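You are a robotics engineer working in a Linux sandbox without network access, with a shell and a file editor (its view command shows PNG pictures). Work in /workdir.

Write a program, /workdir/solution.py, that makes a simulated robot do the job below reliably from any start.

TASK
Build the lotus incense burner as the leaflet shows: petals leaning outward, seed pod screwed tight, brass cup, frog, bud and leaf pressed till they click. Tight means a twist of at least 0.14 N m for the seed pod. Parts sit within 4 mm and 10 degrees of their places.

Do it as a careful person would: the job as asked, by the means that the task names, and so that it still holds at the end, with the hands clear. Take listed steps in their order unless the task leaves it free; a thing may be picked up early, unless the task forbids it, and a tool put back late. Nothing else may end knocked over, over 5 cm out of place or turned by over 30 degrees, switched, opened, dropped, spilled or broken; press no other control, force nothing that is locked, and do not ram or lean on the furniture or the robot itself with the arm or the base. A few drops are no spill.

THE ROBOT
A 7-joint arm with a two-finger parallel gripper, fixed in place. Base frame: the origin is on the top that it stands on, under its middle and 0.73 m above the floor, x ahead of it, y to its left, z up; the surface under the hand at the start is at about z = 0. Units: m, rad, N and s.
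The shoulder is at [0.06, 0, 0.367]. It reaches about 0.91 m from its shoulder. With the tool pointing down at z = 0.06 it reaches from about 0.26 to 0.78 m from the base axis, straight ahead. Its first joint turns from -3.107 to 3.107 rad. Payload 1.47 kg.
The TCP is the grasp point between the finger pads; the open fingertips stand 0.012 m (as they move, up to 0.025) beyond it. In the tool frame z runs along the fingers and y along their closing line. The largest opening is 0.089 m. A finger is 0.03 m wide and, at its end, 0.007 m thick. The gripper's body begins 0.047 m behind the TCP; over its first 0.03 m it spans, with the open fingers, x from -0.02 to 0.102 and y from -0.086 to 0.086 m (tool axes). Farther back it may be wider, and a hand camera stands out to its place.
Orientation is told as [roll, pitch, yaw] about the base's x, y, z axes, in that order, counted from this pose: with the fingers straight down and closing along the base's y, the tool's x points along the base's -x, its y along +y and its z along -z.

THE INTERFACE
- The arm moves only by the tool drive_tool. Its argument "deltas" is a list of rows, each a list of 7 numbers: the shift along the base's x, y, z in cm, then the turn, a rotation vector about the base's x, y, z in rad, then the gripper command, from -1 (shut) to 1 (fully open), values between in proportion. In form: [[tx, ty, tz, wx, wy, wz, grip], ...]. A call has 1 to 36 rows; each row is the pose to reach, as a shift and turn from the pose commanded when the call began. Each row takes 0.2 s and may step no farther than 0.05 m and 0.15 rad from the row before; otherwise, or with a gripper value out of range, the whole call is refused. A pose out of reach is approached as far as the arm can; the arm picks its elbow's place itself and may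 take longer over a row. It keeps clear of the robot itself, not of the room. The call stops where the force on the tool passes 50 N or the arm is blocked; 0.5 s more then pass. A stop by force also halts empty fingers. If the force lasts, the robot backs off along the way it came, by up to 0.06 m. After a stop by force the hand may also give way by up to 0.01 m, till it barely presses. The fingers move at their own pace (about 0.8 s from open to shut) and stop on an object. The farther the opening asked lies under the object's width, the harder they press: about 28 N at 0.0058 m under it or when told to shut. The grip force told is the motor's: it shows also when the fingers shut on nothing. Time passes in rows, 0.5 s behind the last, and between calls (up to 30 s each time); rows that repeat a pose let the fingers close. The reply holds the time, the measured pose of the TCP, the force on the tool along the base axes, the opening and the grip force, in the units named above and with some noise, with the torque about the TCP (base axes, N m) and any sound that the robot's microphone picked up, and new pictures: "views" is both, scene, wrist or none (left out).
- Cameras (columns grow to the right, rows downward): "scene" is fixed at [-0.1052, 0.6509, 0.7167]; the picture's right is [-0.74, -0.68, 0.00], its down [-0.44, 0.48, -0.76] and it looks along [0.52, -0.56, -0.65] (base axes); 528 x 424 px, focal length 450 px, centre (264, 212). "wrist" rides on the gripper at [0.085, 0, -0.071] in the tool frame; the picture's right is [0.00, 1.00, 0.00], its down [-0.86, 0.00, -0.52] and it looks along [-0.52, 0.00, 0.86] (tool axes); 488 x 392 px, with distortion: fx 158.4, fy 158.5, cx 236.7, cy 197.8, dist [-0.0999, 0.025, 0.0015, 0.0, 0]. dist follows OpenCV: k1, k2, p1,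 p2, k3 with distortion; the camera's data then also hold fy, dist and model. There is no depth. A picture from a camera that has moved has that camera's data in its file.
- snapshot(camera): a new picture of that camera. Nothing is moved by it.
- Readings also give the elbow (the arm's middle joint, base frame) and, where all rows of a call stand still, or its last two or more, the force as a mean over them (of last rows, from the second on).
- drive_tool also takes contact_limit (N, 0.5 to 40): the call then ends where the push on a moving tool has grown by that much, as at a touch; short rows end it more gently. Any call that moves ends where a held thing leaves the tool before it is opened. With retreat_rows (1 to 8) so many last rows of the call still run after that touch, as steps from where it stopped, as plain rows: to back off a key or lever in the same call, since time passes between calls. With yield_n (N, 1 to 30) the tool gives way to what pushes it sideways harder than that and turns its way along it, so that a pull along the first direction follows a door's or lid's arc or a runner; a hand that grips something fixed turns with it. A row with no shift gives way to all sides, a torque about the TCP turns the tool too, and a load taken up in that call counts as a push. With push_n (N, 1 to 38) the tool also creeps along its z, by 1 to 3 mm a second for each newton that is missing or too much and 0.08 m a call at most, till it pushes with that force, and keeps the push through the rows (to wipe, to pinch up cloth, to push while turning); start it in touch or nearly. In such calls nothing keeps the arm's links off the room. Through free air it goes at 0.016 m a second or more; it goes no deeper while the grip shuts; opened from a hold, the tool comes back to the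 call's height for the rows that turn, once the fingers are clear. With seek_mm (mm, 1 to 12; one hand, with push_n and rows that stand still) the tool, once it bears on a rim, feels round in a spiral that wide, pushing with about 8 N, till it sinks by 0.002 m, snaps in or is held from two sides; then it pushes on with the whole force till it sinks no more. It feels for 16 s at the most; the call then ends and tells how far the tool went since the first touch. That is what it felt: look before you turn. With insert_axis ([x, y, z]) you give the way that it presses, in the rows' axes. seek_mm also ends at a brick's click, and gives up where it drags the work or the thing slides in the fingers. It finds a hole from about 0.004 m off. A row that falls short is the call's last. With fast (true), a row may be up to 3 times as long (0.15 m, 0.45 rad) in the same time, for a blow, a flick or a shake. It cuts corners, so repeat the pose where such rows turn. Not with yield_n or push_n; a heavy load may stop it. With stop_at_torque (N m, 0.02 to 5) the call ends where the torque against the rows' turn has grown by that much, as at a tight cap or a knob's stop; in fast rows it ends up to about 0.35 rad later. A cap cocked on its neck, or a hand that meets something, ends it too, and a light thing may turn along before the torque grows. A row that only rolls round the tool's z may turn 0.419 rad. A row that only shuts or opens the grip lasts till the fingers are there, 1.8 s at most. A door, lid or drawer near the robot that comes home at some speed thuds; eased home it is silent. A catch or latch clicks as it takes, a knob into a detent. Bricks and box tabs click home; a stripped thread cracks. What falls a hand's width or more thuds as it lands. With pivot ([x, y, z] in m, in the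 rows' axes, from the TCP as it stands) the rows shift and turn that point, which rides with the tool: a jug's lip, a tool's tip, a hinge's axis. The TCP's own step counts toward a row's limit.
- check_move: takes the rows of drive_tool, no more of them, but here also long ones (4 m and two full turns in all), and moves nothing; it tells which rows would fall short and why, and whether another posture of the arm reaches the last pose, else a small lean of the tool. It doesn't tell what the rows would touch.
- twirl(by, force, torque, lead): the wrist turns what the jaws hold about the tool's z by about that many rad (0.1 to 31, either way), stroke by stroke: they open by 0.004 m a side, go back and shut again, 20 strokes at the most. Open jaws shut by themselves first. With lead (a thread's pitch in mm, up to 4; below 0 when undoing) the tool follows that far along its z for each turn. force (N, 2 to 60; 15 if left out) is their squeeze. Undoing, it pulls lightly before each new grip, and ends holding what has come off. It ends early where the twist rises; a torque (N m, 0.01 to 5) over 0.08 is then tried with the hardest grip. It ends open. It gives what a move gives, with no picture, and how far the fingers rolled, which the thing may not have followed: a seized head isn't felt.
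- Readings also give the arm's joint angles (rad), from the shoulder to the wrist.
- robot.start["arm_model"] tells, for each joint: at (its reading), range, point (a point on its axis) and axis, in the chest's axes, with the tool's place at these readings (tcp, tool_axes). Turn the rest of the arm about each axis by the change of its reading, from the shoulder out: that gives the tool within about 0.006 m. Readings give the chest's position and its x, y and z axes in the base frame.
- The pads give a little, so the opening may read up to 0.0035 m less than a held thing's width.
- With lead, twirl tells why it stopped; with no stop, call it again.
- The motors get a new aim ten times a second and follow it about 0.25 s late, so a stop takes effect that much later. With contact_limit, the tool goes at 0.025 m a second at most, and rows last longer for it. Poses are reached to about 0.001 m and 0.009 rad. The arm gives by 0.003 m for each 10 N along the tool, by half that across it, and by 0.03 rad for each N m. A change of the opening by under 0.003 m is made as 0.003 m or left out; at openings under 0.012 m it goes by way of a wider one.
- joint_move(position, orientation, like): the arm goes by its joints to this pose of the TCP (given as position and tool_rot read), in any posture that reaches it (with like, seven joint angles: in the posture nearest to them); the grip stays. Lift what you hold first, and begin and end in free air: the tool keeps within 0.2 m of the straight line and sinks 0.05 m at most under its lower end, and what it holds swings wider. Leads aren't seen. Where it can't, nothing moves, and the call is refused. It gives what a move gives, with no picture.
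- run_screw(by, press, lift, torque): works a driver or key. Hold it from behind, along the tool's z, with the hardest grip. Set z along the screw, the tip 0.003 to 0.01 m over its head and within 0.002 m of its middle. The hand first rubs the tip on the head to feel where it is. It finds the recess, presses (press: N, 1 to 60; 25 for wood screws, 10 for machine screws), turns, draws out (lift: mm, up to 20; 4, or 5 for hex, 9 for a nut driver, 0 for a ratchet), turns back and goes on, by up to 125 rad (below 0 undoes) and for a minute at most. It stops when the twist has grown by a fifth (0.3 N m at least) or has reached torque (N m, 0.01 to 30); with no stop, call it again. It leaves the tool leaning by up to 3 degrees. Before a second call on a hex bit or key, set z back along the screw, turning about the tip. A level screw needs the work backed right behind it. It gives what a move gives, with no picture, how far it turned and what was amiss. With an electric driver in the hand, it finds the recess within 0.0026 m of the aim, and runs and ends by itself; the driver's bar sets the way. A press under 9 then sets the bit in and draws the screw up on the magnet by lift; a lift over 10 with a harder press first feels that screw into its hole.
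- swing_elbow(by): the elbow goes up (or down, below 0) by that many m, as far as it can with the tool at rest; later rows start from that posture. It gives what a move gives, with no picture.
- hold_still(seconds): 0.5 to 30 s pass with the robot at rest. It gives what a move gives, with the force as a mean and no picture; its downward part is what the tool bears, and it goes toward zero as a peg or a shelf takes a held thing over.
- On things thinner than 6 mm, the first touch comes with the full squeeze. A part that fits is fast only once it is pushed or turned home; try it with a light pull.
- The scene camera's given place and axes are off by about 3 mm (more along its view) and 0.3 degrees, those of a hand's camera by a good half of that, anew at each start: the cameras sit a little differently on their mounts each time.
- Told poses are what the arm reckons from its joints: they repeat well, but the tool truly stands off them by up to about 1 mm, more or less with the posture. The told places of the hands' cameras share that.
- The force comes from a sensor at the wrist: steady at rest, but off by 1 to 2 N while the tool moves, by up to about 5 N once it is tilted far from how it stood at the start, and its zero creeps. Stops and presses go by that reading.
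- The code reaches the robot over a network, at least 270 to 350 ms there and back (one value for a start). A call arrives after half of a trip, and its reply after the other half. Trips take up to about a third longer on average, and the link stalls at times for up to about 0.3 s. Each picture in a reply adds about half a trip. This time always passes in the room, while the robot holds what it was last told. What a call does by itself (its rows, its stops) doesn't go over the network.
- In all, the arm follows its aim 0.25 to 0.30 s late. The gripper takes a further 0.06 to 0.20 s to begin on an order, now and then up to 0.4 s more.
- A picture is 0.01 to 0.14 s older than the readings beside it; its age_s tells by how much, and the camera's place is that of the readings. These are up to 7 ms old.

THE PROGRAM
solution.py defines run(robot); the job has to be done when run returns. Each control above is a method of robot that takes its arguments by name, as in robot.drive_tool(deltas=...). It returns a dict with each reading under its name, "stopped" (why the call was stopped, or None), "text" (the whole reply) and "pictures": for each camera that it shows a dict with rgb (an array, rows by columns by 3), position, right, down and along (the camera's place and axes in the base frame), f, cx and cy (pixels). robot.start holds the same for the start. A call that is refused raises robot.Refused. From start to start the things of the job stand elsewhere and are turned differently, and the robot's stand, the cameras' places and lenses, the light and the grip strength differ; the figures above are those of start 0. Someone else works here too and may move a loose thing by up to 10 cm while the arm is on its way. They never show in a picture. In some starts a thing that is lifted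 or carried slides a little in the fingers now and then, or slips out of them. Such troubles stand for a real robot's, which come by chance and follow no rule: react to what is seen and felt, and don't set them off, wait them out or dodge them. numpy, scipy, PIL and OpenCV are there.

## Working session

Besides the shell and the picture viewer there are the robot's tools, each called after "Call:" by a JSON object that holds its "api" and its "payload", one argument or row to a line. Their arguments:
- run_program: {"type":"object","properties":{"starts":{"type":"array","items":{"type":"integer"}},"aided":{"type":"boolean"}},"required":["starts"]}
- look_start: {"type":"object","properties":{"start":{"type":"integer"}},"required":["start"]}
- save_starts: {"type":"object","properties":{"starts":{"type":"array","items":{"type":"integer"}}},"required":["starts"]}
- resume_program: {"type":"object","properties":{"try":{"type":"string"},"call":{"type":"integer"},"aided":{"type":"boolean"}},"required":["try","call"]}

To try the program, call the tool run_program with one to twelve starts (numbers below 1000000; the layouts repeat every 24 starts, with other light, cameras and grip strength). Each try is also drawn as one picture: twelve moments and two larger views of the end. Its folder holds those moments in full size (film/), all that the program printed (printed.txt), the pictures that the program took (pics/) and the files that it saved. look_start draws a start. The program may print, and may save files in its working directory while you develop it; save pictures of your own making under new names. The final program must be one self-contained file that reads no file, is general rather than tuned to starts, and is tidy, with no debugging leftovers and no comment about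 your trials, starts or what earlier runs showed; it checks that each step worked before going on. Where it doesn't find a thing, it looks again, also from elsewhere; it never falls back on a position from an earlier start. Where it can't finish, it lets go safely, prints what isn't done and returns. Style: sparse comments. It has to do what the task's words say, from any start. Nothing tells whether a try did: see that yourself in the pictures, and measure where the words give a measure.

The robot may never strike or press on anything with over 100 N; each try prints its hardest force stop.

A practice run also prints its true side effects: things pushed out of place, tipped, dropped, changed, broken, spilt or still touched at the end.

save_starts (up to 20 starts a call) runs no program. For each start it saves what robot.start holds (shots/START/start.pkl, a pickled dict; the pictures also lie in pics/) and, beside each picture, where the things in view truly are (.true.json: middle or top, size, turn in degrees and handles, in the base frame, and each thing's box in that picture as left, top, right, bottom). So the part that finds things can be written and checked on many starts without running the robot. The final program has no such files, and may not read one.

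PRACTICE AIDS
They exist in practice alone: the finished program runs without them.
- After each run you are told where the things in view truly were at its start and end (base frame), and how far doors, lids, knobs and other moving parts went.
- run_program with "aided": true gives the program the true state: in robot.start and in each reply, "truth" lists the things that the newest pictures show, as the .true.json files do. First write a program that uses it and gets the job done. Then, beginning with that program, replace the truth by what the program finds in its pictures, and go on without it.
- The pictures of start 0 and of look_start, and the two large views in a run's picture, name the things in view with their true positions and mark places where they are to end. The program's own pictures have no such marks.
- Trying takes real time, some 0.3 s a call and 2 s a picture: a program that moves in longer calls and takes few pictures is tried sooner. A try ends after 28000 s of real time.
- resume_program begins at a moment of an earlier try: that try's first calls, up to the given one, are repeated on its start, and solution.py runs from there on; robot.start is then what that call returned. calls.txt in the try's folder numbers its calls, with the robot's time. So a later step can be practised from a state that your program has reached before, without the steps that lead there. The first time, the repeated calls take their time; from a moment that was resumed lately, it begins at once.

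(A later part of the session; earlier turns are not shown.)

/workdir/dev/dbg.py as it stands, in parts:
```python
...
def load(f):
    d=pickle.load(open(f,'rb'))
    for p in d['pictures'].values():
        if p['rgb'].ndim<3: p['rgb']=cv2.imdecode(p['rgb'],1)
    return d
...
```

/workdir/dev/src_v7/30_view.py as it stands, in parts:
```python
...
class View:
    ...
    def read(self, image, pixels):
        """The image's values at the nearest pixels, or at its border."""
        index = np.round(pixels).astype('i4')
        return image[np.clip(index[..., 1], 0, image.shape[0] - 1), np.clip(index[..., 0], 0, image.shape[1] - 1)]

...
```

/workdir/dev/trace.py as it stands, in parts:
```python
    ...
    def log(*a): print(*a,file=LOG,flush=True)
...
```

```bash
cd /workdir; cat src/30_view.py | sed -n 1,304p
```

```text
# ---------------------------------------------------------------- seeing

class Lens:
    """What all pictures share: the camera's true seat, the colour of the light and the leaflet's board."""

    def __init__(self):
        self.correction = np.eye(4)
        self.light = np.ones(3)
        self.board = None


class View:
    def __init__(self, picture, lens, opening):
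        self.lens, self.opening = lens, opening
        self.rgb = picture['rgb']
        self.told = frame(np.stack([picture[k] for k in ('right', 'down', 'along')], 1), picture['position'])
        self.focal = np.array([picture['f'], picture.get('fy', picture['f'])])
        self.centre = np.array([picture['cx'], picture['cy']])
        self.dist = np.array(picture.get('dist', np.zeros(5)), float)
        self.nudge = np.eye(4)
        self.cache = {}

    @property
    def T(self):
        return self.told @ self.lens.correction @ self.nudge

    def kept(self, name, make):
        if name not in self.cache:
            self.cache[name] = make()
        return self.cache[name]

    def project(self, local):
        k1, k2, p1, p2, _ = self.dist.tolist()
        depth = np.maximum(local[..., 2], 1e-3)
        x, y = np.clip(local[..., 0] / depth, -3, 3), np.clip(local[..., 1] / depth, -3, 3)
        r2 = x * x + y * y
        gain = 1 + r2 * (k1 + k2 * r2) + 2 * (p1 * y + p2 * x)
        return np.stack([x * gain + p2 * r2, y * gain + p1 * r2], -1) * self.focal + self.centre

    def pixels(self, points):
        return self.project(put(inv(self.T), points))

    def rays(self, pixels):
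        matrix = np.array([[self.focal[0], 0, self.centre[0]], [0, self.focal[1], self.centre[1]], [0, 0, 1]])
        flat = cv2.undistortPoints(np.array(pixels, float).reshape(-1, 1, 2), matrix, self.dist)[:, 0]
        return unit(np.c_[flat, np.ones(len(flat))]) @ self.T[:3, :3].T

    def inside(self, pixels, margin=0):
        return ((pixels >= margin) & (pixels <= np.array(self.rgb.shape[1::-1]) - 1 - margin)).all(-1)

    def read(self, image, pixels):
        """The image's values at the nearest pixels, or at its border."""
        index = np.round(pixels).astype('i4')
        return image[np.clip(index[..., 1], 0, image.shape[0] - 1), np.clip(index[..., 0], 0, image.shape[1] - 1)]

    def hand_mask(self):
        """Where the picture shows the hand, or ends."""
        def make():
            mask = np.zeros(self.rgb.shape[:2], 'u1')
            to_camera = inv(CAMERA @ self.lens.correction)
            blocks = hand_blocks(self.opening, self.opening)[:5]
            for (x0, x1, y0, y1, z), back in zip(blocks, np.r_[blocks[1:4, 4] - 2 * MM, -0.075, -0.09]):
                for side in (1, -1):
                    corners = lattice((x0, x1), np.linspace(y0, y1, 4) * side, np.linspace(back, z, 4))
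                    corners = self.project(put(to_camera, corners))
                    cv2.fillConvexPoly(mask, cv2.convexHull(np.round(corners).astype('i4')), 1)
            mask[:3], mask[:, 0], mask[:, -1], mask[int(0.79 * len(mask)):] = 1, 1, 1, 1
            return cv2.dilate(mask, np.ones((3, 3), 'u1')) > 0
        return self.kept('hand', make)

    def shows(self, points, pixels):
        """Whether the points are hidden neither by the hand nor by the leaflet."""
        free = ~self.read(self.hand_mask(), pixels)
        if self.lens.board is not None:
            eye, local = put(inv(self.lens.board), self.T[:3, 3]), put(inv(self.lens.board), points)
            hit = eye + (local - eye) * (eye[0] / (eye[0] - local[..., :1] + 1e-9))
            free = free & ~((local[..., 0] * eye[0] < 0) & (np.abs(hit[..., 1]) < 0.215) & (hit[..., 2] < 0.305))
        return free

    def tones(self):
        """Per pixel two log colour ratios and the log brightness, all against the table top's."""
        def make():
            logs = np.log(cv2.GaussianBlur(self.rgb.astype('f4'), (0, 0), 0.6) / self.lens.light.astype('f4') + 0.08)
            red, blue, level = logs[..., 0] - logs[..., 1], logs[..., 2] - logs[..., 1], logs.mean(-1)
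            plain = (np.hypot(red, blue) < 0.08) & (np.abs(level) < 0.7) & ~self.hand_mask()
            small = (slice(None, None, 4),) * 2
            weight, around = plain[small].astype('f4'), 0.08
            for _ in range(3):
                total = cv2.GaussianBlur(weight, (0, 0), 7) + 0.02
                around = (cv2.GaussianBlur(weight * level[small], (0, 0), 7) + 0.02 * np.mean(around)) / total
                weight = plain[small] / (1 + ((level[small] - around) / 0.12) ** 4)
            return np.dstack([red, blue, level - cv2.resize(around, level.shape[::-1])])
        return self.kept('tones', make)

    def paint(self, paint, blur=0.0):
        """How much each pixel looks like that paint, from 0 to 1."""
        def make():
            if blur:
                return cv2.GaussianBlur(self.paint(paint), (0, 0), blur)
            red, blue, level = np.moveaxis(self.tones(), -1, 0)
            hue, slack, low, high, dim, bright = PAINTS[paint]
            strength = np.hypot(red, blue)
            off = np.abs((np.arctan2(blue, red) - hue * DEG + np.pi) % (2 * np.pi) - np.pi)
            misfit = np.square(np.maximum(off - slack * DEG, 0) * strength / (0.015 + 0.06 * strength)) * (slack < 90)
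            misfit += np.square((strength - np.clip(strength, low, high)) / (0.02 + 0.18 * low))
            misfit += np.square((level - np.clip(level, dim, bright)) / 0.09)
            return np.exp(-0.5 * misfit).astype('f4')
        return self.kept((paint, blur), make)

    def edges(self, at, normal, reach):
        """Offset along each normal of the nearest clear edge, and how clear it is."""
        steps = np.arange(-reach - 2, reach + 2.01, 0.5)
        line, side = at[:, None] + steps[:, None] * normal[:, None], normal[:, None, ::-1] * (0.7, -0.7)
        image = self.kept('image', lambda: self.rgb.astype('f4') * np.float32(110 / self.lens.light))
        profile = sum(cv2.remap(image, (line + s * side).astype('f4'), None, cv2.INTER_CUBIC,
                                borderMode=cv2.BORDER_REPLICATE) for s in (-1, 0, 1)) / 3
        slope, steps = profile[:, 2:] - profile[:, :-2], steps[2:-2]
        grey = slope.mean(-1, keepdims=True)
        strength = np.sqrt(grey[..., 0] ** 2 + 3 * ((slope - grey) ** 2).sum(-1))
        left, peak, right = strength[:, :-2], strength[:, 1:-1], strength[:, 2:]
        merit = (peak >= right) & (peak > left) & (np.abs(steps) <= reach)
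        merit = merit * np.sqrt(peak) * np.minimum(peak / 8, 1) * np.exp(-0.6 * (steps / reach) ** 2)
        best = merit.argmax(1)
        left, peak, right = (a[np.arange(len(at)), best] for a in (left, peak, right))
        offset = steps[best] + 0.25 * (left - right) / np.minimum(left - 2 * peak + right, -1e-6)
        found = merit.max(1) > 0
        return offset * found, np.clip((peak - 2) / 12, 0, 1) * found


def twist(x):
    return pose(x[3:], x[:3])


def spread(T, slide, lift, tip, spin):
    """Covariance of a pose, in its own axes, from deviations along and about the level and upright axes."""
    axes = np.kron(np.eye(2), T[:3, :3])
    return axes.T @ np.diag(np.square([slide, slide, lift, tip, tip, spin])) @ axes


def fit(shape, T, prior, views, reaches, covers=(), ground=None, slack=0.25 * MM, calibrate=False):
    """Fits a shape's edges to the views, past the covers (shape, pose) and above the ground.

    Each view may be nudged by the slack, and may show the shape swollen by a part of a pixel.
    Returns the pose, the length of the visible outline and the share of it that lies on edges.
    """
    if not views:
        return T, 0.0, 0.0
    size = 12 + 7 * len(views)
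    lens, start, seat = views[0].lens, T, views[0].lens.correction
    stiffness = np.diag(1 / np.square(np.r_[np.ones(6), np.repeat((2 * MM, 0.004) if calibrate else (1e-7, 1e-7), 3),
                                            np.tile([slack] * 3 + [2.5 * slack] * 3 + [0.35], len(views))]))
    stiffness[:6, :6] = inv(prior)
    x, visible, support = np.zeros(size), 0.0, 0.0
    masks = [cover_masks(view, covers, put(T, shape.centre), shape.size) for view in views]
    for reach in reaches:
        rows, misses, weights, visible, support = [], [], [], 0.0, 0.0
        for k, (view, mask) in enumerate(zip(views, masks)):
            points, normal, length = shape.outline(view, T)
            world, first = put(T, points), 12 + 7 * k
            at, depth = view.pixels(world), norm(world - view.T[:3, 3], axis=1)
            seen = view.shows(world, at) & (view.read(mask, at) > depth)
            if ground:
                seen &= ~sunk(world, ground)
            if seen.sum() < 4:
                continue
            points, normal, length, world, at = (a[seen] for a in (points, normal, length, world, at))
            miss, clear = view.edges(at + x[first + 6] * normal, normal, reach)
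            pull = np.stack([((view.pixels(world + d) - at) * normal).sum(1) for d in np.eye(3) * 1e-5], 1) * 1e5
            row = np.zeros((len(at), size))
            own, held = pull @ T[:3, :3], pull @ view.T[:3, :3]
            row[:, :6] = np.hstack([own, np.cross(points, own)])
            row[:, 6:12] = -np.hstack([held, np.cross(put(inv(view.T), world), held)])
            row[:, first:first + 6], row[:, first + 6] = row[:, 6:12], 1
            rows.append(row), misses.append(miss), weights.append(length * clear)
            visible += length.sum()
        if not rows:
            break
        J, miss, weight, step = np.vstack(rows), np.concatenate(misses), np.concatenate(weights), np.zeros(size)
        for scale in np.maximum(reach * np.array([0.8, 0.4, 0.25, 0.25]), 0.35):
            trust = weight / (1 + ((miss - J @ step) / scale) ** 2) ** 1.5 / 0.45 ** 2
            step = np.linalg.solve(J.T @ (trust[:, None] * J) + stiffness, J.T @ (trust * miss) - stiffness @ x)
        x += step
        support = (weight * np.exp(-((miss - J @ step) / 0.7) ** 2)).sum() / visible
        T, lens.correction = start @ twist(x[:6]), seat @ twist(x[6:12]) if calibrate else seat
        for view, nudge in zip(views, x[12:].reshape(-1, 7)):
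            view.nudge = twist(nudge[:6])
    for view in views:
        view.nudge = np.eye(4)
    return T, visible, support


def drift(shape, A, B, view):
    """By how many pixels the shape's visible outline differs between two poses."""
    points, normal, length = shape.outline(view, A)
    at = view.pixels(put(A, points))
    moved = ((view.pixels(put(B, points)) - at) * normal).sum(1)
    weight = length * view.shows(put(A, points), at)
    return np.sqrt((weight * moved ** 2).sum() / (weight.sum() + 1e-9))


def sunk(points, ground):
    height = ground(points)
    return (height > 0) & (points[..., 2] < height + 1 * MM)


def cover_masks(view, covers, centre, size):
    """Per pixel the distance from which on something is hidden by the covers."""
    depth, eye = np.full(view.rgb.shape[:2], 9.0, 'f4'), view.T[:3, 3]
    for shape, T in covers:
        middle = put(T, shape.centre)
        if norm(np.cross(middle - eye, unit(centre - eye))) < shape.size + size:
            mask = cv2.dilate(shape.draw(view, T, np.zeros(depth.shape, 'u1')), np.ones((5, 5), 'u1')) > 0
            depth[mask] = np.minimum(depth[mask], norm(middle - eye) - 0.3 * shape.size)
    return depth


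def likeness(shape, poses, views, blur, ground=None):
    """For each pose the seen area that has the shape's paints less that which has not, and the seen area."""
    points, normals, area, paints = shape.spots[:, :3], shape.spots[:, 3:6], shape.spots[:, 6], shape.spots[:, 7]
    area = area / area.sum()
    if ground:
        area = area * ~sunk(put(poses, points), ground)
    score, total = np.zeros(len(poses)), np.full(len(poses), 1e-6)
    for view in views:
        T = (inv(view.T) @ poses).astype('f4')
        local = put(T, points)
        facing = -(normals @ np.swapaxes(T[:, :3, :3], 1, 2) * unit(local)).sum(-1)
        at = view.project(local)
        weight = area * np.maximum(facing, 0) * ~view.read(view.hand_mask(), at) / len(views)
        for paint in set(shape.paints):
            i = paints == paint
            score += (weight[:, i] * (1.5 * view.read(view.paint(paint, blur), at[:, i]) - 0.5)).sum(1)
        total += weight.sum(1)
    return score, total


def drawn(view, things):
    mask = np.zeros(view.rgb.shape[:2], 'u1')
    for shape, T in things:
        if put(inv(view.T) @ T, shape.centre)[2] > 0.04:
            shape.draw(view, T, mask)
    return mask


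def halo(shape, T, view, covers):
    """How much of the shape's main paint lies just outside its outline."""
    points, normal, length = shape.outline(view, T)
    at = view.pixels(put(T, points)) + 2.5 * normal
    length = length * (view.read(cover_masks(view, covers, put(T, shape.centre), shape.size), at) > 8)
    outside = view.read(drawn(view, [(shape, T)]), at) == 0
    return (length * outside * view.read(view.paint(shape.paints[0]), at)).sum() / (length.sum() + 1e-9)


def climb(merit, poses, pivot, steps, random, keep=24):
    """Improves the best of the poses by random steps (shift, turn) about their pivot; the best come first."""
    values = merit(poses, 0)
    for stage, (slide, turn) in enumerate(steps):
        order = np.argsort(-values)[:max(keep, 3 * keep >> stage)]
        poses, count = poses[order], len(order)
        moves = pose(random.normal(size=(count, 14, 3)) * turn, random.normal(size=(count, 14, 3)) * slide)
        moves[:, 0] = np.eye(4)
        centres = pose(at=put(poses, [pivot]))
        tries = centres @ moves @ inv(centres) @ poses[:, None]
        values = merit(tries.reshape(-1, 4, 4), stage / len(steps)).reshape(count, -1)
        poses, values = tries[np.arange(count), values.argmax(1)], values.max(1)
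    return poses[np.argsort(-values)]


def nearest_views(views, point, count):
    """The nearest views that show the point, from different sides."""
    views = [v for v in views if v.shows(point, v.pixels(point)) and v.inside(v.pixels(point), 12)]
    chosen = []
    for view in sorted(views, key=lambda v: norm(v.T[:3, 3] - point)):
        if all(unit(view.T[:3, 3] - point) @ unit(v.T[:3, 3] - point) < 0.985 for v in chosen):
            chosen.append(view)
    return chosen[:count]


def votes(views, paint, points, size, known=()):
    """How well the views agree on a patch of that paint and about that size at the points, known things aside."""
    score, total = np.zeros(len(points)), np.zeros(len(points))
    for view in views:
        at, far = view.pixels(points), norm(points - view.T[:3, 3], axis=1)
        taken = drawn(view, [(shape, T) for shape, T in known if paint in shape.paints])
        image = view.paint(paint) * (1 - cv2.dilate(taken, np.ones((3, 3), 'u1')))
        blur = max(0.25 * size * view.focal[0] / (view.T[2, 3] + 0.05), 0.6)
        patch = cv2.GaussianBlur(image, (0, 0), blur) - cv2.GaussianBlur(image, (0, 0), 4 * blur)
        weight = view.shows(points, at) * np.minimum(0.4 / far, 1.2) ** 3
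        score += weight * view.read(patch, at)
        total += weight
    return score / (total + 0.6)


def table_colour(views):
    """The colour of the top, as the commonest dull colour in the views."""
    colours = np.vstack([view.rgb[4:220:3, ::3].reshape(-1, 3) for view in views]) + 1.0
    ratios = np.log(colours[:, ::2] / colours[:, 1:2])
    mode = np.median(ratios, 0)
    for _ in range(8):
        near = norm(ratios - mode, axis=1) < 0.06
        mode = np.median(ratios[near], 0)
    return np.median(colours[near, 1]) * np.exp([mode[0], 0, mode[1]])
```

```bash
cd /workdir; cat dev/trace.py dev/dbg.py dev/env.py dev/build.sh; sed -n 55,116p src/20_shapes.py
```

```text
def _trace():
    import traceback,resource
    n=[0]; LOG=open('log.txt','w'); OBS={}
    def log(*a): print(*a,file=LOG,flush=True)
    globals()['log']=log
    def wrap(cls,name,after=None,before=None,say=False):
        f=getattr(cls,name)
        def g(self,*a,**k):
            if before: before(self,*a,**k)
            try: r=f(self,*a,**k)
            except Setback as e:
                if say: log(f'! #{n[0]-1} c{calls[0]}',name,e)
                raise
            if after: after(self,r,*a,**k)
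            return r
        setattr(cls,name,g)
    pic0=Scout.picture; calls=[0]
    def pic(self,reply=None):
        reply=reply or self.hand.drive([self.hand.aim],views='wrist'); v=pic0(self,reply); v.n=n[0]; W=self.world
        keep(reply,f'{n[0]:03d}',light=self.lens.light,corr=self.lens.correction); n[0]+=1; return v
    Scout.picture=pic
    def state(S,tag):
        W=S.world; pickle.dump(dict(light=S.lens.light,corr=S.lens.correction,dish=W.dish.T,racks=[(r.shape is PINK_RACK,r.T) for r in W.racks],leaflet=W.leaflet,wall=W.wall,q=S.hand.q,snags=W.snags,haunts=W.haunts,
            parts=[(p.kind.name,p.T,W.is_built_in(p) and p.site.seat) for p in W.parts],clutter=S.clutter.points.astype('f2')),open(f'{tag}.state','wb'))
    def I(v,k=1000): return ','.join(f'{x*k:.0f}' for x in v)
    def F(v,k=1000): return ','.join(f'{x*k:.1f}' for x in v)
    def desc(T): return f'{I(T[:3,3])} t{tilt_of(T)/DEG:.0f} y{heading(T[:3,0])/DEG:.0f}'
    wrap(Scout,'survey',lambda S,r:(keep(S.hand.robot.start,'start'),state(S,'survey'),log('survey',S.hand.reply['t'],len(S.world.racks),' '.join(p.kind.name[:2]+f'{p.merit*100:.0f}/{tilt_of(p.T)/DEG:.0f}' for p in S.world.parts))))
    wrap(Scout,'inspect',lambda S,r,p:(state(S,f'{n[0]:03d}'),log(f'#{n[0]} c{calls[0]} t{S.hand.reply["t"]:.0f} {p.kind.name} {desc(p.T)} m{p.merit:.2f} v{len(r)}')))
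    wrap(Scout,'update',lambda S,r,p,v:r or log(f'! #{n[0]-1} forgot {p.kind.name} {desc(p.T)}'))
    wrap(Scout,'search_for',lambda S,r,k,near=None:log(f'  found #{n[0]-1}',desc(S.world.parts[-1].T),f'm{S.world.parts[-1].merit:.2f}'),say=True)
    def planned(P,r,*a):
        if r is None: log('! no plan',f'{time.process_time()-P.t0:.0f}s'); return
        L=inv(r.site.T)@r.leave[0]
        log(f'  {"re"*bool(a)}plan {r.cost:.1f}','dish' if r.site.fixture is P.world.dish else 'rack' if r.site.fixture else 'spot',desc(r.site.T),'lean',r.take and f'{180-tilt_of(r.take[0])/DEG:.0f}',f'{180-tilt_of(r.leave[0])/DEG:.0f} pad',I(put(inv(L),r.grips.hold)),'tab'*int(r.grips.hold[2]<0),'out' if L[0,0]>0 else 'in',f'{time.process_time()-P.t0:.0f}s')
    for nm in('plan','replan'): wrap(Planner,nm,planned,lambda P,*a:setattr(P,'t0',time.process_time()))
    wrap(Planner,'drag',lambda P,r:log('! drag',r and I(r[2])))
    wrap(Worker,'confirm',lambda K,r,p,h,v:log(f'  confirm #{v[-1].n}',F(r[:3,3])) if norm(r[:3,3])>.001 else 0)
    wrap(Worker,'pick',lambda K,r,p,pl,v:log(f'  held #{n[0]-1} w{K.hand.width*1000:.1f} s{K.ss:.2f}',F(put(K.held.in_tool,pl.grips.hold)),I(rotvec(K.held.in_tool@inv(K.was)),1/DEG)),lambda K,p,pl,v:setattr(K,'was',inv(pl.take[0])@p.T))
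    def observed(K,r,site,*a,**k):
        p=K.held.part; R=inv(site.T)@p.T; low=(0,0,0) if p.kind.spins else (0,0,-TAB)
        OBS[n[0]-1]=(p.kind.name,p.T,site.T); pickle.dump(OBS,open('obs.pkl','wb'))
        log(f'   #{n[0]-1} h{r*1000:.1f}',F(put(R,low)[:2]),'r',F(rotvec(R)[:2 if p.kind.round else 3],1/DEG),f's{K.ss*100:.0f} f{K.fs*100:.0f} F',I(K.hand.force,1),f'L{K.lim}' if K.hand.reply['stopped'] else '')
    wrap(Worker,'observe',observed); wrap(Worker,'push',before=lambda K,s,f,force,stir=0:setattr(Worker,'lim',force))
    fit0=fit; last=[0]
    def fit1(shape,*a,**k):
        r=fit0(shape,*a,**k); last[0]=r
        if shape in(HUB,PINK_RACK,WHITE_RACK): Worker.fs=r[2]
        else: Worker.ss=r[2]
        return r
    globals()['fit']=fit1; Worker.fs=Worker.ss=Worker.lim=0
    def seated(S,r,p,site,v,but):
        R=inv(site.T)@r.T; log(f'  seated #{n[0]-1} s{r.support:.2f} m{r.merit:.2f}/{p.merit:.2f}',F(R[:3,3]),'r',F(rotvec(R),1/DEG))
    wrap(Scout,'measure',seated)
    def ticked(J,r,st,p,site): log(f'TICK {p.kind.name} #{n[0]-1} c{calls[0]} t{J.hand.reply["t"]:.0f}')
    wrap(Job,'tick',ticked)
    def reached(K,T,P,v,*a):
        R=inv(P.step.sites[0].T)@P.part.T; log(f'  down #{n[0]-1} lean {180-tilt_of(T)/DEG:.0f} part',F(R[:3,3]),'r',F(rotvec(R),1/DEG))
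    wrap(Worker,'reach_down',reached); wrap(Worker,'is_tight',lambda K,r,w:log('  tight',r,K.hand.reply['torque'],K.hand.force,calls[0]-K.c0),lambda K,w:setattr(K,'c0',calls[0]))
    def driven(H,r,path,**k):
        if H.opening==0 and H.width<.002 and k.get('contact_limit') and r['stopped']: log('    press',k['contact_limit'],F(H.at[:3,3]-fingertip(0)*UP),'F',I(H.force,1))
    wrap(Hand,'drive',driven)
    def noted(H,r,reply):
        calls[0]+=1
        x=[l[:130] for l in extra(reply) if l and not l.startswith(('stopped in row','mean force','picture','wrist','scene','pics','age','strokes'))]
        if x and H.__dict__.get('aim') is not None: log('    ',*x)
    wrap(Hand,'note',noted); wrap(Hand,'can_move',lambda *a:calls.__setitem__(0,calls[0]+1))
    for nm in('advance','recover'): wrap(Job,nm,say=True)
    b0=Job.build
    def build(J):
        try: b0(J); log('DONE')
        except Setback: raise
        except Exception: log('! '+traceback.format_exc()); print(traceback.format_exc()[-300:])
        finally: log('end',J.hand.reply['t'],f'cpu {time.process_time():.0f} mem {resource.getrusage(0).ru_maxrss//1024}'); J.scout.clutter and state(J.scout,'end')
    Job.build=build
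    globals()['print']=lambda *a,**k:__import__('builtins').print(*a,**k) if k or not ': ' in str(a[0]) or 'Not' in str(a[0]) or 'Error' in str(a[0]) else None
_trace()
import pickle, time
np.set_printoptions(precision=2, suppress=True, linewidth=170)
def extra(r): return [l[:230] for l in r['text'].split('\n') if not l.startswith(('t:','position','tool_rot','contact_f','torque','grip_w','grasp_f','joint','elbow','chest','truth'))]
def brief(tag,r): print(tag,'p',r['position'],'F',r['contact_force'],'T',r['torque'],'w',r['grip_width'],extra(r))
def keep(r,name,**kw):
    d={k:v for k,v in r.items() if k not in('text','pictures')}; d.update(kw)
    d['pictures']={c:{**p,'rgb':cv2.imencode('.png',p['rgb'])[1]} for c,p in r['pictures'].items()}
    pickle.dump(d,open(name+'.rec','wb'))
def load(f):
    d=pickle.load(open(f,'rb'))
    for p in d['pictures'].values():
        if p['rgb'].ndim<3: p['rgb']=cv2.imdecode(p['rgb'],1)
    return d
KINDS={'small pink petal':PINK_PETAL,'large white petal':WHITE_PETAL,'seed pod':POD,'brass incense cup':CUP,'incense cone':CONE,'burner frog':FROG,'lotus bud':BUD,'lotus leaf':LEAF}
def overlay(v,sets,N=260,pad=8):
    allp=np.vstack([s[0] for s in sets]); lo=np.maximum(allp.min(0)-pad,0); hi=np.minimum(allp.max(0)+pad,v.rgb.shape[1::-1])
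    c=(lo+hi)/2; half=max((hi-lo).max()/2,10); k=N/(2*half)
    M=np.array([[k,0,N/2-k*c[0]],[0,k,N/2-k*c[1]]])
    im=cv2.warpAffine(np.clip(v.rgb*(125/v.lens.light),0,255).astype('u1'),M,(N,N),flags=cv2.INTER_CUBIC)
    for uv,col in sets:
        for p in uv@M[:,:2].T+M[:,2]: cv2.circle(im,tuple(int(round(x*16)) for x in np.clip(p,-1e4,1e4)),14,col,-1,cv2.LINE_AA,4)
    return im
def over(v,shape,T,N=260,text='',pad=8):
    P=shape.outline(v,T)[0]
    im=overlay(v,[(v.pixels(put(T,P if len(P) else shape.points[::9])),(255,0,0))],N,pad); cv2.putText(im,text,(2,12),0,.42,(255,255,0),1); return im
import glob,os,sys
os.chdir('/workdir')
exec(compile(''.join(open(f).read() for f in sorted(glob.glob('src/*.py')))+open('dev/dbg.py').read(),'src','exec'))
def grid(ims,c):
    ims=list(ims)
    while len(ims)%c: ims.append(np.zeros_like(ims[0]))
    return np.vstack([np.hstack(ims[i:i+c]) for i in range(0,len(ims),c)])
def show(ims,c,name='a'): cv2.imwrite(f'view/{name}.png',grid(ims,c)[:,:,::-1])
RUNS=sorted(glob.glob('runs/01[23]_start*'))
def dataset(d):
    lens=Lens(); recs=[load(f) for f in sorted(glob.glob(d+'/[0-9]*.rec'))]
    V=[View(r['pictures']['wrist'],lens,r['grip_width']) for r in recs]
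    sv=[v for v,r in zip(V,recs) if 'target' not in r]; lens.light=table_colour(sv)
    near={}
    for v,r in zip(V,recs):
        if 'target' in r: near.setdefault((r['target']['name'],tuple(r['target']['centre'])),(r['target'],[]))[1].append(v)
    return lens,sv,list(near.values()),pickle.load(open(d+'/truth.pkl','rb'))
def truth_poses(t):
    K=KINDS[t['name']]; c=np.array(t['centre']); S=K.shape
    if 'petal' in t['name']: Rs=[yawed(t['yaw']*DEG)@pitched(t['tilt']*DEG)] if t['tilt']<100 else [yawed((t['yaw']+a)*DEG)@pitched(-t['tilt']*DEG) for a in range(0,360,10)]
    elif K is FROG: Rs=[yawed((t['yaw']-90)*DEG)]
    else: Rs=[yawed(a*DEG)@pitched(t['tilt']*DEG) for a in (range(0,360,10) if t['tilt']>10 else [0])]
    return K,[shift(c)@R@shift(-S.centre) for R in Rs]
BYNAME={K.name:K for K in KINDS.values()}
def heightmap(W,pts,k=400):
    im=np.zeros((int(.9*k),int(1.5*k),3),'u1'); F=inv(shift(W.dish.T[:3,3])@yawed(heading(W.wall[:3,0])))
    def px(p): q=put(F,p); return np.c_[(.75-q[:,1])*k,(.45-q[:,0])*k].astype(int)
    pts=pts[np.argsort(pts[:,2])]
    cols=cv2.applyColorMap(np.clip(pts[:,2:]/.17*255,0,255).astype('u1'),cv2.COLORMAP_JET)[:,0,::-1]
    for p,c in zip(px(pts),cols): cv2.circle(im,tuple(map(int,p)),2,tuple(map(int,c)),-1)
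    for sh,T in W.covers()+[(f.shape,f.T) for f in [W.dish,*W.racks]]+[(LEAFLET,W.leaflet),(PLATE,np.eye(4))]:
        cv2.polylines(im,[cv2.convexHull(px(put(T,sh.hull)).astype('i4'))],True,(255,255,255))
    cv2.circle(im,tuple(map(int,px(W.chain.foot[None])[0])),int(.066*k),(255,0,255))
    return im
def state(d,tag='survey'):
    s=pickle.load(open(f'{d}/{tag}.state','rb')); lens=Lens(); lens.light,lens.correction=s['light'],s['corr']
    W=World(Chain(load(d+'/start.rec')),lens); W.dish=Fixture(DISH,HUB,s['dish']); W.leaflet,W.wall=s['leaflet'],s['wall']; lens.board=W.leaflet@pitched(28.5*DEG)
    W.racks=[Fixture(*[PINK_RACK if p else WHITE_RACK]*2,T) for p,T in s['racks']]
    for n,T,seat in s['parts']:
        p=Part(BYNAME[n],T,.8,.8); W.parts.append(p)
        if seat is not False: p.site=Site(W.dish,seat,0)
    W.haunts=s.get('haunts') or [p.heart for p in W.parts if p.kind is not CUP]
    K=Clutter(W); K.points=s['clutter'].astype(float); W.q=s['q']
    return W,K
def view(d,n,lens):
    r=load(f'{d}/{int(n):03d}.rec'); v=View(r['pictures']['wrist'],lens,r['grip_width']); v.r=r
    v.tool=frame(Rotation.from_euler('xyz',r['tool_rot']).as_matrix()@TOOL_DOWN,r['position']); return v
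def surveyed(d):
    """World, survey views and true hearts of any run with a survey"""
    if os.path.exists(d+'/survey.state'):
        W,K=state(d); n=int(sorted(glob.glob(d+'/[0-9]*.state')+['z/015.x'])[0].split('/')[-1][:3])-2
        return W,[view(d,i,W.lens) for i in range(n)],{p.kind:p.heart for p in W.parts[::-1]}
    lens,V,near,truth=dataset(d); w=pickle.load(open(d+'/world.pkl','rb')); lens.correction=w[4]
    W=World(Chain(load(d+'/start.rec')),lens); W.dish=Fixture(DISH,HUB,w[0]); W.leaflet,W.wall=w[2],w[3]; lens.board=W.leaflet@pitched(28.5*DEG)
    W.racks=[Fixture(*[PINK_RACK if put(inv(W.leaflet),T[:3,3])[1]<0 else WHITE_RACK]*2,T) for T in w[1]]
    W.parts=[Part(BYNAME[x[0]],x[1],.8,.8) for x in w[5]]
    W.haunts=[p.heart for p in W.parts if p.kind is not CUP]
    return W,V,{KINDS[t['name']]:np.array(t['centre']) for t in truth if t['name'] in KINDS}
#!/bin/bash
# no arg: final program; "t": traced program; other args: traced + tails
cd /workdir
if [ -z "$1" ]; then cat src/*.py > solution.py; else shift; cat src/*.py dev/dbg.py dev/trace.py "$@" > solution.py; fi
python -m py_compile solution.py && rm -rf __pycache__
class Shape:
    """Ring meshes, each with its paint; marks are the rims of holes in upward faces, with normals into the hole."""

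    def __init__(self, *pieces, marks=None, lowest=-1.0, tint=None):
        self.lowest, self.paints = lowest, [paint for _, paint in pieces]
        self.meshes = [mesh for mesh, _ in pieces]
        edges, faces = [], []
        for mesh, paint in pieces:
            beside = np.roll(mesh, -1, 1)
            area = np.cross(beside[:-1] - mesh[1:], beside[1:] - mesh[:-1])
            normal = unit(area * 1e6)
            for a, b, left, right in ((mesh[1:-1], beside[1:-1], normal[:-1], normal[1:]),
                                      (mesh[:-1], mesh[1:], np.roll(normal, 1, 1), normal)):
                edges.append(np.stack([(a + b) / 2, b - a, left, right], -2).reshape(-1, 4, 3))
            middle = (mesh[:-1] + mesh[1:] + beside[:-1] + beside[1:]) / 4
            faces.append(np.dstack([middle, normal, norm(area, axis=-1), np.full(area.shape[:2], paint)]))
        self.middle, self.span, self.left, self.right = np.vstack(edges).transpose(1, 0, 2)
        self.spots = np.vstack([spots(f.reshape(-1, 8), 70 if i == 0 else 30) for i, f in enumerate(faces)])
        self.spots[70:, 6] *= 2
        if tint:
            paint, low, high = tint
            self.spots[:70, 7][(self.spots[:70, 2] > low * MM) & (self.spots[:70, 2] < high * MM)] = paint
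            self.paints.append(paint)
        self.points = thinned(np.vstack([mesh.reshape(-1, 3) for mesh in self.meshes]), 1.5 * MM)
        self.centre = (self.points.min(0) + self.points.max(0)) / 2
        self.hull = self.points[ConvexHull(self.points).vertices]
        self.size = norm(self.points - self.centre, axis=1).max()
        self.marks = np.zeros((0, 2, 3)) if marks is None else np.array(marks)

    def draw(self, view, T, mask, corner=0, zoom=1):
        for mesh in self.meshes:
            rings = np.round((view.pixels(put(T, mesh)) - corner) * zoom * 16).astype('i4')
            for i in range(len(rings) - 1):
                cv2.fillConvexPoly(mask, cv2.convexHull(rings[i:i + 2].reshape(-1, 2)), 1, shift=4)
        return mask

    def outline(self, view, T):
        """Points on the visible edges, their outward directions in the picture and their weights."""
        eye = put(inv(T), view.T[:3, 3])
        rays = unit(self.middle - eye)
        left, right = (self.left * rays).sum(1), (self.right * rays).sum(1)
        i = np.flatnonzero((left * right < 0) & (self.middle[:, 2] > self.lowest))
        outward = unit(np.abs(right[i, None]) * self.left[i] + np.abs(left[i, None]) * self.right[i])
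        along = unit(np.cross(rays[i], outward))
        length = np.abs((self.span[i] * along).sum(1))
        marks = self.marks[unit(eye - self.marks[:, 0])[:, 2] > 0.45]
        points, outward = np.vstack([self.middle[i], marks[:, 0]]), np.vstack([outward, marks[:, 1]])
        along, length = np.vstack([along, np.cross(UP, marks[:, 1])]), np.r_[length, np.full(len(marks), 3 * MM)]
        at, ahead, out = (view.pixels(put(T, points + 1e-4 * d)) for d in (0, along, outward))
        weight = length * norm(ahead - at, axis=1) * 1e4
        normal = unit((ahead - at)[:, ::-1] * (1, -1))
        normal *= np.sign((normal * (out - at)).sum(1))[:, None]
        keep = (weight > 0.1) & view.inside(at, 5)
        if keep.any():
            corner = at[keep].min(0) - 4
            size = ((at[keep].max(0) + 4 - corner) * 3).astype(int)
            mask = self.draw(view, T, np.zeros(size[::-1], 'u1'), corner, 3)
            beyond = np.clip(np.round((at + normal - corner) * 3).astype(int), 0, size - 1)
            keep[:len(i)] &= mask[beyond[:len(i), 1], beyond[:len(i), 0]] == 0
        return points[keep], normal[keep], np.minimum(weight[keep], 2.5) / 2
```

```bash
cd /workdir; cat dev/l.sh; grep -n "TICK" runs/030_start77/log.txt | tail -4; awk '/TICK frog/{f=1} f' runs/030_start77/log.txt | cut -c1-130 | head -70
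```

```text
#!/bin/bash
# l.sh 019/31 [from-pattern] [lines]: log without the observation lines
awk '!/^   #/ && !/fingers rolled: 9/' runs/${1/\//_start}/log.txt | awk -v p="${2:-.}" '$0~p{f=1} f' | head -${3:-70} | cut -c1-${W:-120}
231:TICK white petal #298 c755 t1785
268:TICK frog #356 c912 t2138
383:TICK bud #483 c1274 t2942
404:TICK leaf #508 c1346 t3098
TICK frog #356 c912 t2138
#359 c916 t2144 bud 376,-134,4 t6 y123 m0.78 v2
  plan 0.1 dish 395,125,10 t0 y-0 lean 6 0 pad -0,-0,14  in 0s
  held #362 w25.5 s0.81 -0.6,0.9,14.8 -2,3,1
   #363 h81.5 -0.2,9.7 r 2.3,7.5 s75 f54 F -2,-2,1 
! #363 c930 advance the hand met something
  replan -0.2 dish 395,126,10 t0 y-0 lean None 8 pad -0,1,15  out 0s
   #365 h81.3 1.8,1.0 r -0.1,0.0 s59 f58 F -1,-1,4 
   #366 h34.6 -1.8,-2.3 r 0.3,1.9 s50 f64 F -1,-0,0 
   #367 h17.9 -0.8,0.1 r -0.1,0.5 s48 f62 F -2,0,2 
   #368 h-0.9 -0.1,-0.7 r 0.6,0.9 s55 f74 F -1,1,4 
   #369 h-4.4 1.1,0.6 r 0.1,-0.3 s55 f75 F -1,1,4 
  seated #372 s0.40 m0.26/0.73 -0.2,0.1,10.7 r 4.3,4.3,0.2
#373 c948 t2209 bud 418,208,60 t61 y124 m0.73 v2
  plan 1.0 dish 395,125,11 t0 y0 lean 61 0 pad 0,0,14  out 1s
! #374 c954 advance the hand met something
  seated #376 s0.27 m0.21/0.82 -0.3,-0.1,9.3 r 3.9,4.6,0.1
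#377 c960 t2235 bud 412,211,63 t63 y130 m0.82 v2
  plan 1.3 dish 395,126,10 t0 y-0 lean 63 0 pad 0,0,14  out 1s
! #378 c967 advance the hand met something
  seated #380 s0.26 m0.17/0.77 -0.1,0.1,8.2 r 5.8,7.7,0.1
#381 c973 t2260 bud 392,214,76 t72 y-141 m0.77 v2
  plan 1.2 dish 396,126,10 t0 y0 lean 72 0 pad 0,0,14  out 1s
! #382 c979 advance the hand met something
  seated #384 s0.27 m0.09/0.84 0.0,0.0,13.0 r 7.6,7.6,-0.2
#385 c985 t2286 bud 392,214,76 t73 y-141 m0.84 v2
  plan 1.7 dish 395,126,10 t0 y0 lean 73 0 pad 0,0,14  out 1s
! #387 c993 advance the bud has moved
  seated #389 s0.24 m0.11/0.84 0.0,0.1,12.1 r 8.3,5.6,0.1
#390 c1000 t2316 bud 390,211,77 t73 y-140 m0.84 v2
  plan 2.2 dish 395,125,10 t0 y-0 lean 73 0 pad -0,0,14  out 2s
! #391 c1007 advance the hand met something
  seated #393 s0.41 m0.29/0.77 -0.8,0.3,11.3 r 9.3,6.2,-0.5
#394 c1013 t2343 bud 389,210,77 t73 y-139 m0.77 v2
  plan 2.7 dish 395,125,10 t0 y0 lean 73 0 pad -0,-0,14  out 2s
! #395 c1020 advance the hand met something
  seated #397 s0.48 m0.30/0.73 -2.2,-0.3,16.2 r 9.7,9.9,0.2
#398 c1026 t2370 bud 390,210,78 t74 y-141 m0.73 v2
  plan 3.2 dish 394,125,11 t0 y-0 lean 74 0 pad 0,0,14  out 2s
  confirm #398 0.4,0.2,1.2
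! #399 c1033 advance the hand met something
  seated #401 s0.42 m0.28/0.75 -0.5,0.2,6.8 r 7.6,7.2,0.0
#402 c1039 t2398 bud 389,210,78 t74 y-140 m0.75 v2
  plan 3.7 dish 394,125,10 t0 y-0 lean 74 0 pad -0,0,14  out 2s
! #403 c1046 advance the hand met something
  seated #405 s0.23 m0.06/0.85 -0.1,0.0,12.5 r 8.8,7.9,0.9
#406 c1053 t2429 bud 388,211,80 t75 y-142 m0.85 v2
  plan 4.8 dish 394,125,10 t0 y-0 lean 75 0 pad -0,-0,14  in 2s
! #407 c1062 advance the hand met something
  seated #409 s0.25 m0.09/0.86 -0.1,-0.1,10.6 r 9.3,6.3,-0.1
#410 c1069 t2465 bud 389,210,79 t75 y-142 m0.86 v2
  plan 5.3 dish 395,126,10 t0 y-0 lean 75 0 pad 0,0,14  in 3s
! #411 c1076 advance the hand met something
  seated #413 s0.23 m0.14/0.82 -0.3,0.2,9.7 r 8.7,6.4,-0.2
#414 c1083 t2495 bud 388,210,79 t75 y-140 m0.82 v2
  plan 6.0 dish 394,125,10 t0 y-1 lean 67 7 pad -0,-0,17  in 2s
! #415 c1090 advance the hand met something
  seated #417 s0.33 m0.22/0.77 -0.0,0.0,10.8 r 9.9,6.2,-0.7
#418 c1096 t2526 bud 389,210,80 t76 y-141 m0.77 v2
  plan 6.6 dish 393,125,11 t0 y-1 lean 50 37 pad -0,0,14  out 2s
! #419 c1102 advance the hand met something
  seated #421 s0.37 m0.22/0.77 -0.6,0.1,16.0 r 12.4,7.6,-0.1
#422 c1108 t2555 bud 388,209,80 t76 y-141 m0.77 v2
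  plan 4.9 spot 166,416,24 t84 y0 lean 21 2 pad -0,0,19  in 30s
  held #425 w5.6 s0.84 -0.7,0.9,18.6 -1,-1,0
   #426 h8.6 -79.4,0.6 r 0.6,-0.7 s80 f87 F -1,-0,0 
   #427 h2.9 -21.6,0.5 r -0.0,-0.1 s79 f87 F -1,-0,0 
#431 c1131 t2630 bud 164,415,21 t83 y-18 m0.77 v2
  plan 0.9 dish 394,125,11 t0 y-0 lean 38 45 pad -0,0,21  in 0s
  held #434 w25.2 s0.53 -0.5,0.3,21.9 -0,-1,-0
```

```bash
cd /workdir; export OMP_NUM_THREADS=1; cat dev/pics.py | head -12; python dev/pics.py runs/030_start77 362 363 365 367 369 370 371 372 373 | tail -2
```

```text
exec(open('dev/env.py').read())
d=sys.argv[1]; ims=[]
for n in sys.argv[2:]:
    r=load(f'{d}/{int(n):03d}.rec'); im=np.clip(r['pictures']['wrist']['rgb']*(125/r['light']),0,255).astype('u1').copy(); cv2.putText(im,n,(2,12),0,.5,(255,255,0),1); ims.append(im[:330])
show(ims,3 if len(ims)!=4 else 2)
```

View /workdir/view/a.png

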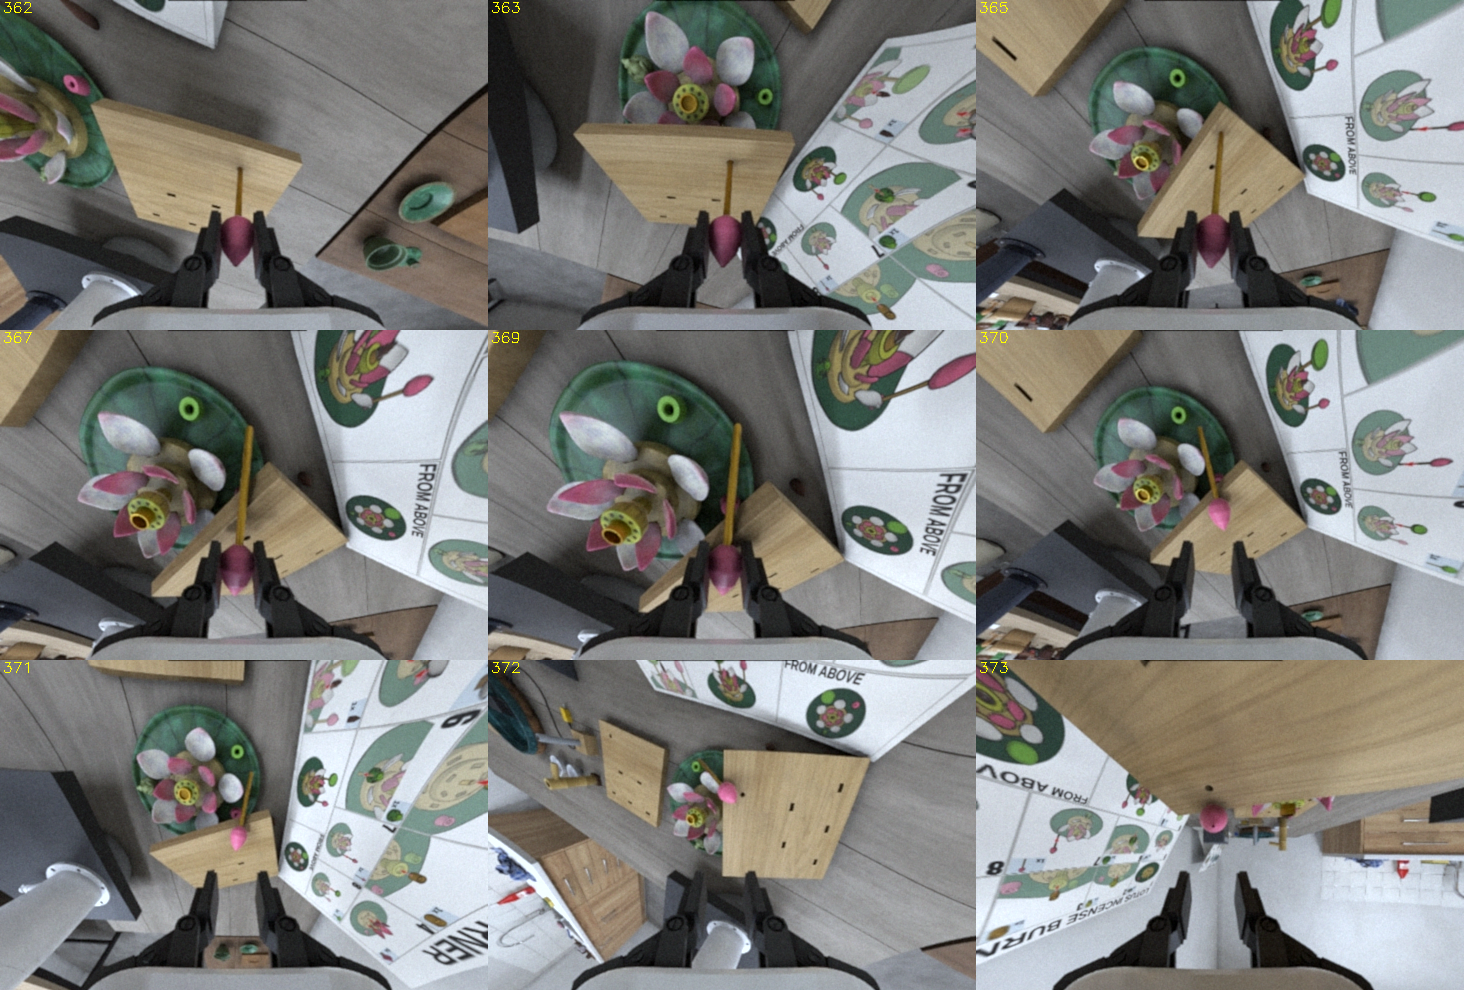

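```bash
cd /workdir; export OMP_NUM_THREADS=1
cat > dev/t_w.py <<'E'
import pickle,re,glob,numpy as np
for d in sorted(glob.glob('runs/030_start*')):
    L=open(d+'/log.txt').read().split('\n'); out=[]
    for l in L:
        m=re.match(r'#\d+ c\d+ t\d+ (\D+?) -?\d+,-?\d+,(-?\d+) t(\d+)',l)
        if m: k=m.groups()
        m=re.match(r'  held #(\d+)',l)
        if m and int(k[2])<12 and k[0] in('bud','leaf','pink petal','white petal'):
            n=int(m[1]); a,b=(pickle.load(open(f'{d}/{i:03d}.rec','rb')) for i in(n-1,n))
            out.append(f"{k[0][:2]}{n}:"+','.join(f'{x:.1f}' for x in np.array(b['contact_force'])-a.get('mean force',a['contact_force'])))
    print(d[-2:],' '.join(out))
E
python dev/t_w.py; sed -n '/^#14[0-9] /,/^#1[6-7][0-9] /p' runs/030_start76/log.txt | head -24 | cut -c1-110; awk '/TICK bud/{f=1} f' runs/030_start76/log.txt | head -36 | cut -c1-110
```

```text
72 pi54:-0.5,0.0,-0.0 pi78:-0.1,0.2,-0.2 pi112:0.3,0.1,-0.3 pi136:-0.1,-0.0,-0.1 pi162:-0.1,0.0,-0.3 wh174:-0.0,0.3,-0.5 wh270:0.1,0.0,-0.5 wh329:0.2,-0.3,-0.3 wh365:0.2,0.2,-0.5
73 pi74:-0.4,-0.5,-0.3 pi86:0.0,0.7,-0.2 pi110:-0.6,-0.2,-0.2 pi136:0.2,0.2,0.0 pi169:0.0,0.1,-0.4 wh193:-0.5,0.7,-0.2 wh218:-0.1,-0.1,0.2 wh267:0.2,0.3,-0.4 wh291:-0.1,-0.1,-0.4
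74 pi66:-0.1,-0.3,-0.2 pi90:-0.0,-0.1,-0.4 pi125:0.0,-0.1,-0.5 pi180:-0.1,0.1,-0.4 pi217:-0.2,-0.1,-0.5 wh229:-0.2,0.2,-0.3 wh288:0.2,0.1,-0.3 bu355:-0.0,0.1,-0.4
75 pi53:0.0,-0.1,-0.2 pi103:-0.1,0.2,-0.3 pi202:0.2,-0.2,-0.2 pi270:-0.0,-0.2,-0.3 pi347:0.2,0.0,-0.1 pi373:-0.1,0.0,-0.3 wh410:-0.0,-0.0,-0.2 wh441:-0.0,0.1,-0.5 wh459:0.0,0.1,-0.3 wh480:0.3,0.1,-0.4 wh508:-0.0,-0.0,-0.3 wh596:0.0,0.2,-0.2
76 pi53:0.3,-0.2,-0.2 pi88:-0.5,0.2,-0.5 pi116:0.2,-0.1,-0.4 pi206:0.2,-0.1,-0.4 pi265:-0.0,0.2,-0.5 wh277:-0.1,0.1,-0.5 wh302:0.2,-0.3,-0.3 wh328:0.4,-0.2,-0.5 wh353:-0.1,0.1,-0.0 wh384:-0.1,-0.0,-0.3 bu479:0.2,-0.2,-0.4
77 pi75:0.0,-0.1,-0.3 pi103:0.0,-0.1,-0.2 pi131:0.0,-0.2,-0.3 pi166:-0.1,0.1,-0.3 pi204:-0.0,-0.0,-0.2 wh216:-0.3,0.2,-0.3 wh243:-0.1,0.2,-0.3 wh280:0.1,0.1,-0.3 bu362:-0.3,0.4,-4.0
#142 c355 t850 pink petal 507,-65,7 t69 y-81 m0.91 v2
  plan 5.3 rack 298,48,21 t0 y180 lean 45 24 pad -11,-0,19  in 3s
  held #145 w34.1 s0.90 -11.2,-0.0,18.5 0,-0,-1
   #146 h82.5 1.5,0.3 r -0.3,-0.4,0.3 s79 f57 F 0,-1,-0 
   #147 h36.9 0.6,-1.6 r -0.1,-0.6,-0.4 s94 f62 F 0,-1,-1 
   #148 h17.7 -0.7,-1.0 r 0.0,0.1,-0.2 s89 f75 F 0,-1,0 L5
   #149 h17.2 -0.7,-0.8 r -0.0,0.1,-0.0 s88 f76 F 1,-1,0 L3
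   #150 h18.7 0.8,-0.7 r 0.0,-0.2,-0.2 s90 f70 F 1,-1,-0 
   #151 h16.7 0.2,-0.2 r 0.1,0.1,0.4 s89 f71 F 1,-1,-0 L3
   #152 h18.7 0.9,-0.5 r 0.1,-0.2,0.4 s88 f66 F 1,-1,-1 
   #153 h16.6 0.6,-0.9 r -0.2,0.0,-0.3 s94 f75 F 0,-1,0 L3
   #154 h18.5 -0.3,-1.1 r -0.1,-0.1,-0.1 s89 f75 F 1,-1,-1 
   #155 h16.0 -0.2,0.2 r 0.0,-0.2,-0.1 s93 f78 F 1,-1,0 L3
   #156 h18.3 -0.5,0.1 r 0.0,-0.1,-0.2 s88 f77 F 0,-1,-1 
   #157 h16.5 1.3,0.5 r 0.3,-0.1,0.3 s93 f75 F 0,-1,-0 L3
   #158 h18.3 1.1,0.7 r 0.2,0.1,0.3 s84 f70 F 1,-1,-1 
   #159 h16.1 -1.2,-0.7 r 0.2,-0.1,0.3 s90 f76 F 1,-1,0 L3
   #160 h18.0 -0.9,-1.2 r 0.2,-0.0,0.3 s86 f78 F 1,-1,-1 
   #161 h16.0 -0.5,1.1 r -0.1,-0.1,-0.2 s85 f75 F 0,-1,0 L3
   #162 h18.1 0.1,0.7 r -0.0,-0.5,-0.4 s86 f78 F 0,-1,-1 
   #163 h16.3 0.5,-0.7 r -0.1,0.4,0.2 s91 f77 F 1,-1,-0 L3
   #164 h18.0 0.6,-1.0 r -0.1,0.6,0.3 s86 f77 F 1,-1,-1 
   #165 h15.5 -1.6,0.3 r 0.0,-0.6,0.1 s90 f77 F 1,-1,-0 L3
   #166 h17.1 -1.4,-0.1 r 0.0,-0.2,0.2 s87 f75 F 1,-1,-1 
TICK bud #491 c1155 t2611
#494 c1159 t2618 leaf 503,510,3 t74 y-106 m0.84 v2
  plan 6.7 spot 160,336,5 t74 y120 lean 38 20 pad -0,-0,20  in 7s
  held #497 w53.2 s0.82 0.3,-0.6,17.2 0,-2,1
   #498 h22.0 -77.2,1.0 r 1.1,-1.3 s82 f85 F 0,1,-1 
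   #499 h6.4 -21.0,0.3 r 0.3,0.1 s83 f85 F 0,0,-1 
#503 c1186 t2680 leaf 159,334,4 t74 y66 m0.84 v2
  plan 1.1 dish 361,338,9 t0 y5 lean 53 23 pad -8,-0,14  out 0s
  confirm #504 0.0,0.3,-1.0
  held #506 w46.0 s0.47 -8.5,0.3,15.0 -0,-1,0
   #507 h78.3 -2.3,-0.4 r 2.7,2.1 s54 f79 F 0,1,-1 
   #508 h37.1 -0.5,-0.0 r -0.4,0.4 s63 f77 F 0,0,-1 
   #509 h18.6 -0.1,-0.1 r 0.5,0.1 s55 f76 F 0,0,-1 
   #510 h6.3 -4.0,-3.9 r 4.0,4.4 s63 f94 F 0,1,-0 L3
   #511 h6.2 -4.7,-4.2 r 5.7,5.7 s54 f96 F 1,1,-0 L5
   #512 h6.0 -5.5,-5.9 r 7.7,8.8 s49 f94 F 0,0,-0 L9
  seated #515 s0.26 m-0.17/-0.02 -0.2,-0.3,13.0 r -5.9,11.8,0.3
! #515 forgot leaf 356,328,16 t8 y-176
! #515 c1213 advance the leaf is not where it was
#518 c1217 t2751 leaf 423,407,91 t180 y-92 m0.77 v2
  plan 8.0 spot 39,403,5 t74 y0 lean 45 64 pad -8,0,19  in 9s
  held #521 w7.7 s0.80 -8.1,-0.1,18.7 1,0,1
   #522 h21.1 -77.8,0.3 r -4.0,1.8 s72 f93 F 0,1,-2 
   #523 h5.7 -23.2,1.4 r -4.5,2.4 s64 f93 F 0,1,-1 
#527 c1242 t2811 leaf 37,404,2 t75 y-178 m0.73 v2
  plan 1.5 dish 360,336,9 t0 y6 lean 45 30 pad 0,0,11  out 0s
  confirm #527 1.0,-0.3,-0.2
  held #530 w52.8 s0.91 -0.8,-0.4,10.7 -0,1,1
   #531 h80.4 -0.7,-0.1 r -0.0,-1.1 s79 f78 F 0,1,-1 
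   #532 h36.4 -0.1,0.1 r -0.4,0.7 s78 f73 F 0,0,-1 
   #533 h18.3 -0.5,-0.3 r -0.1,0.5 s76 f78 F 0,1,-1 
   #534 h0.8 1.8,1.6 r 0.6,-1.7 s73 f93 F -0,1,0 L3
   #535 h0.9 2.0,2.0 r 0.7,-1.6 s73 f91 F -0,1,0 L5
  seated #538 s0.84 m0.71/0.68 0.3,-0.1,3.0 r -0.8,0.3,0.2
#539 c1269 t2868 leaf 361,336,13 t1 y6 m0.71 v2
  down #540 lean 0 part 1.9,0.1,3.5 r -0.5,-0.6,1.2
```

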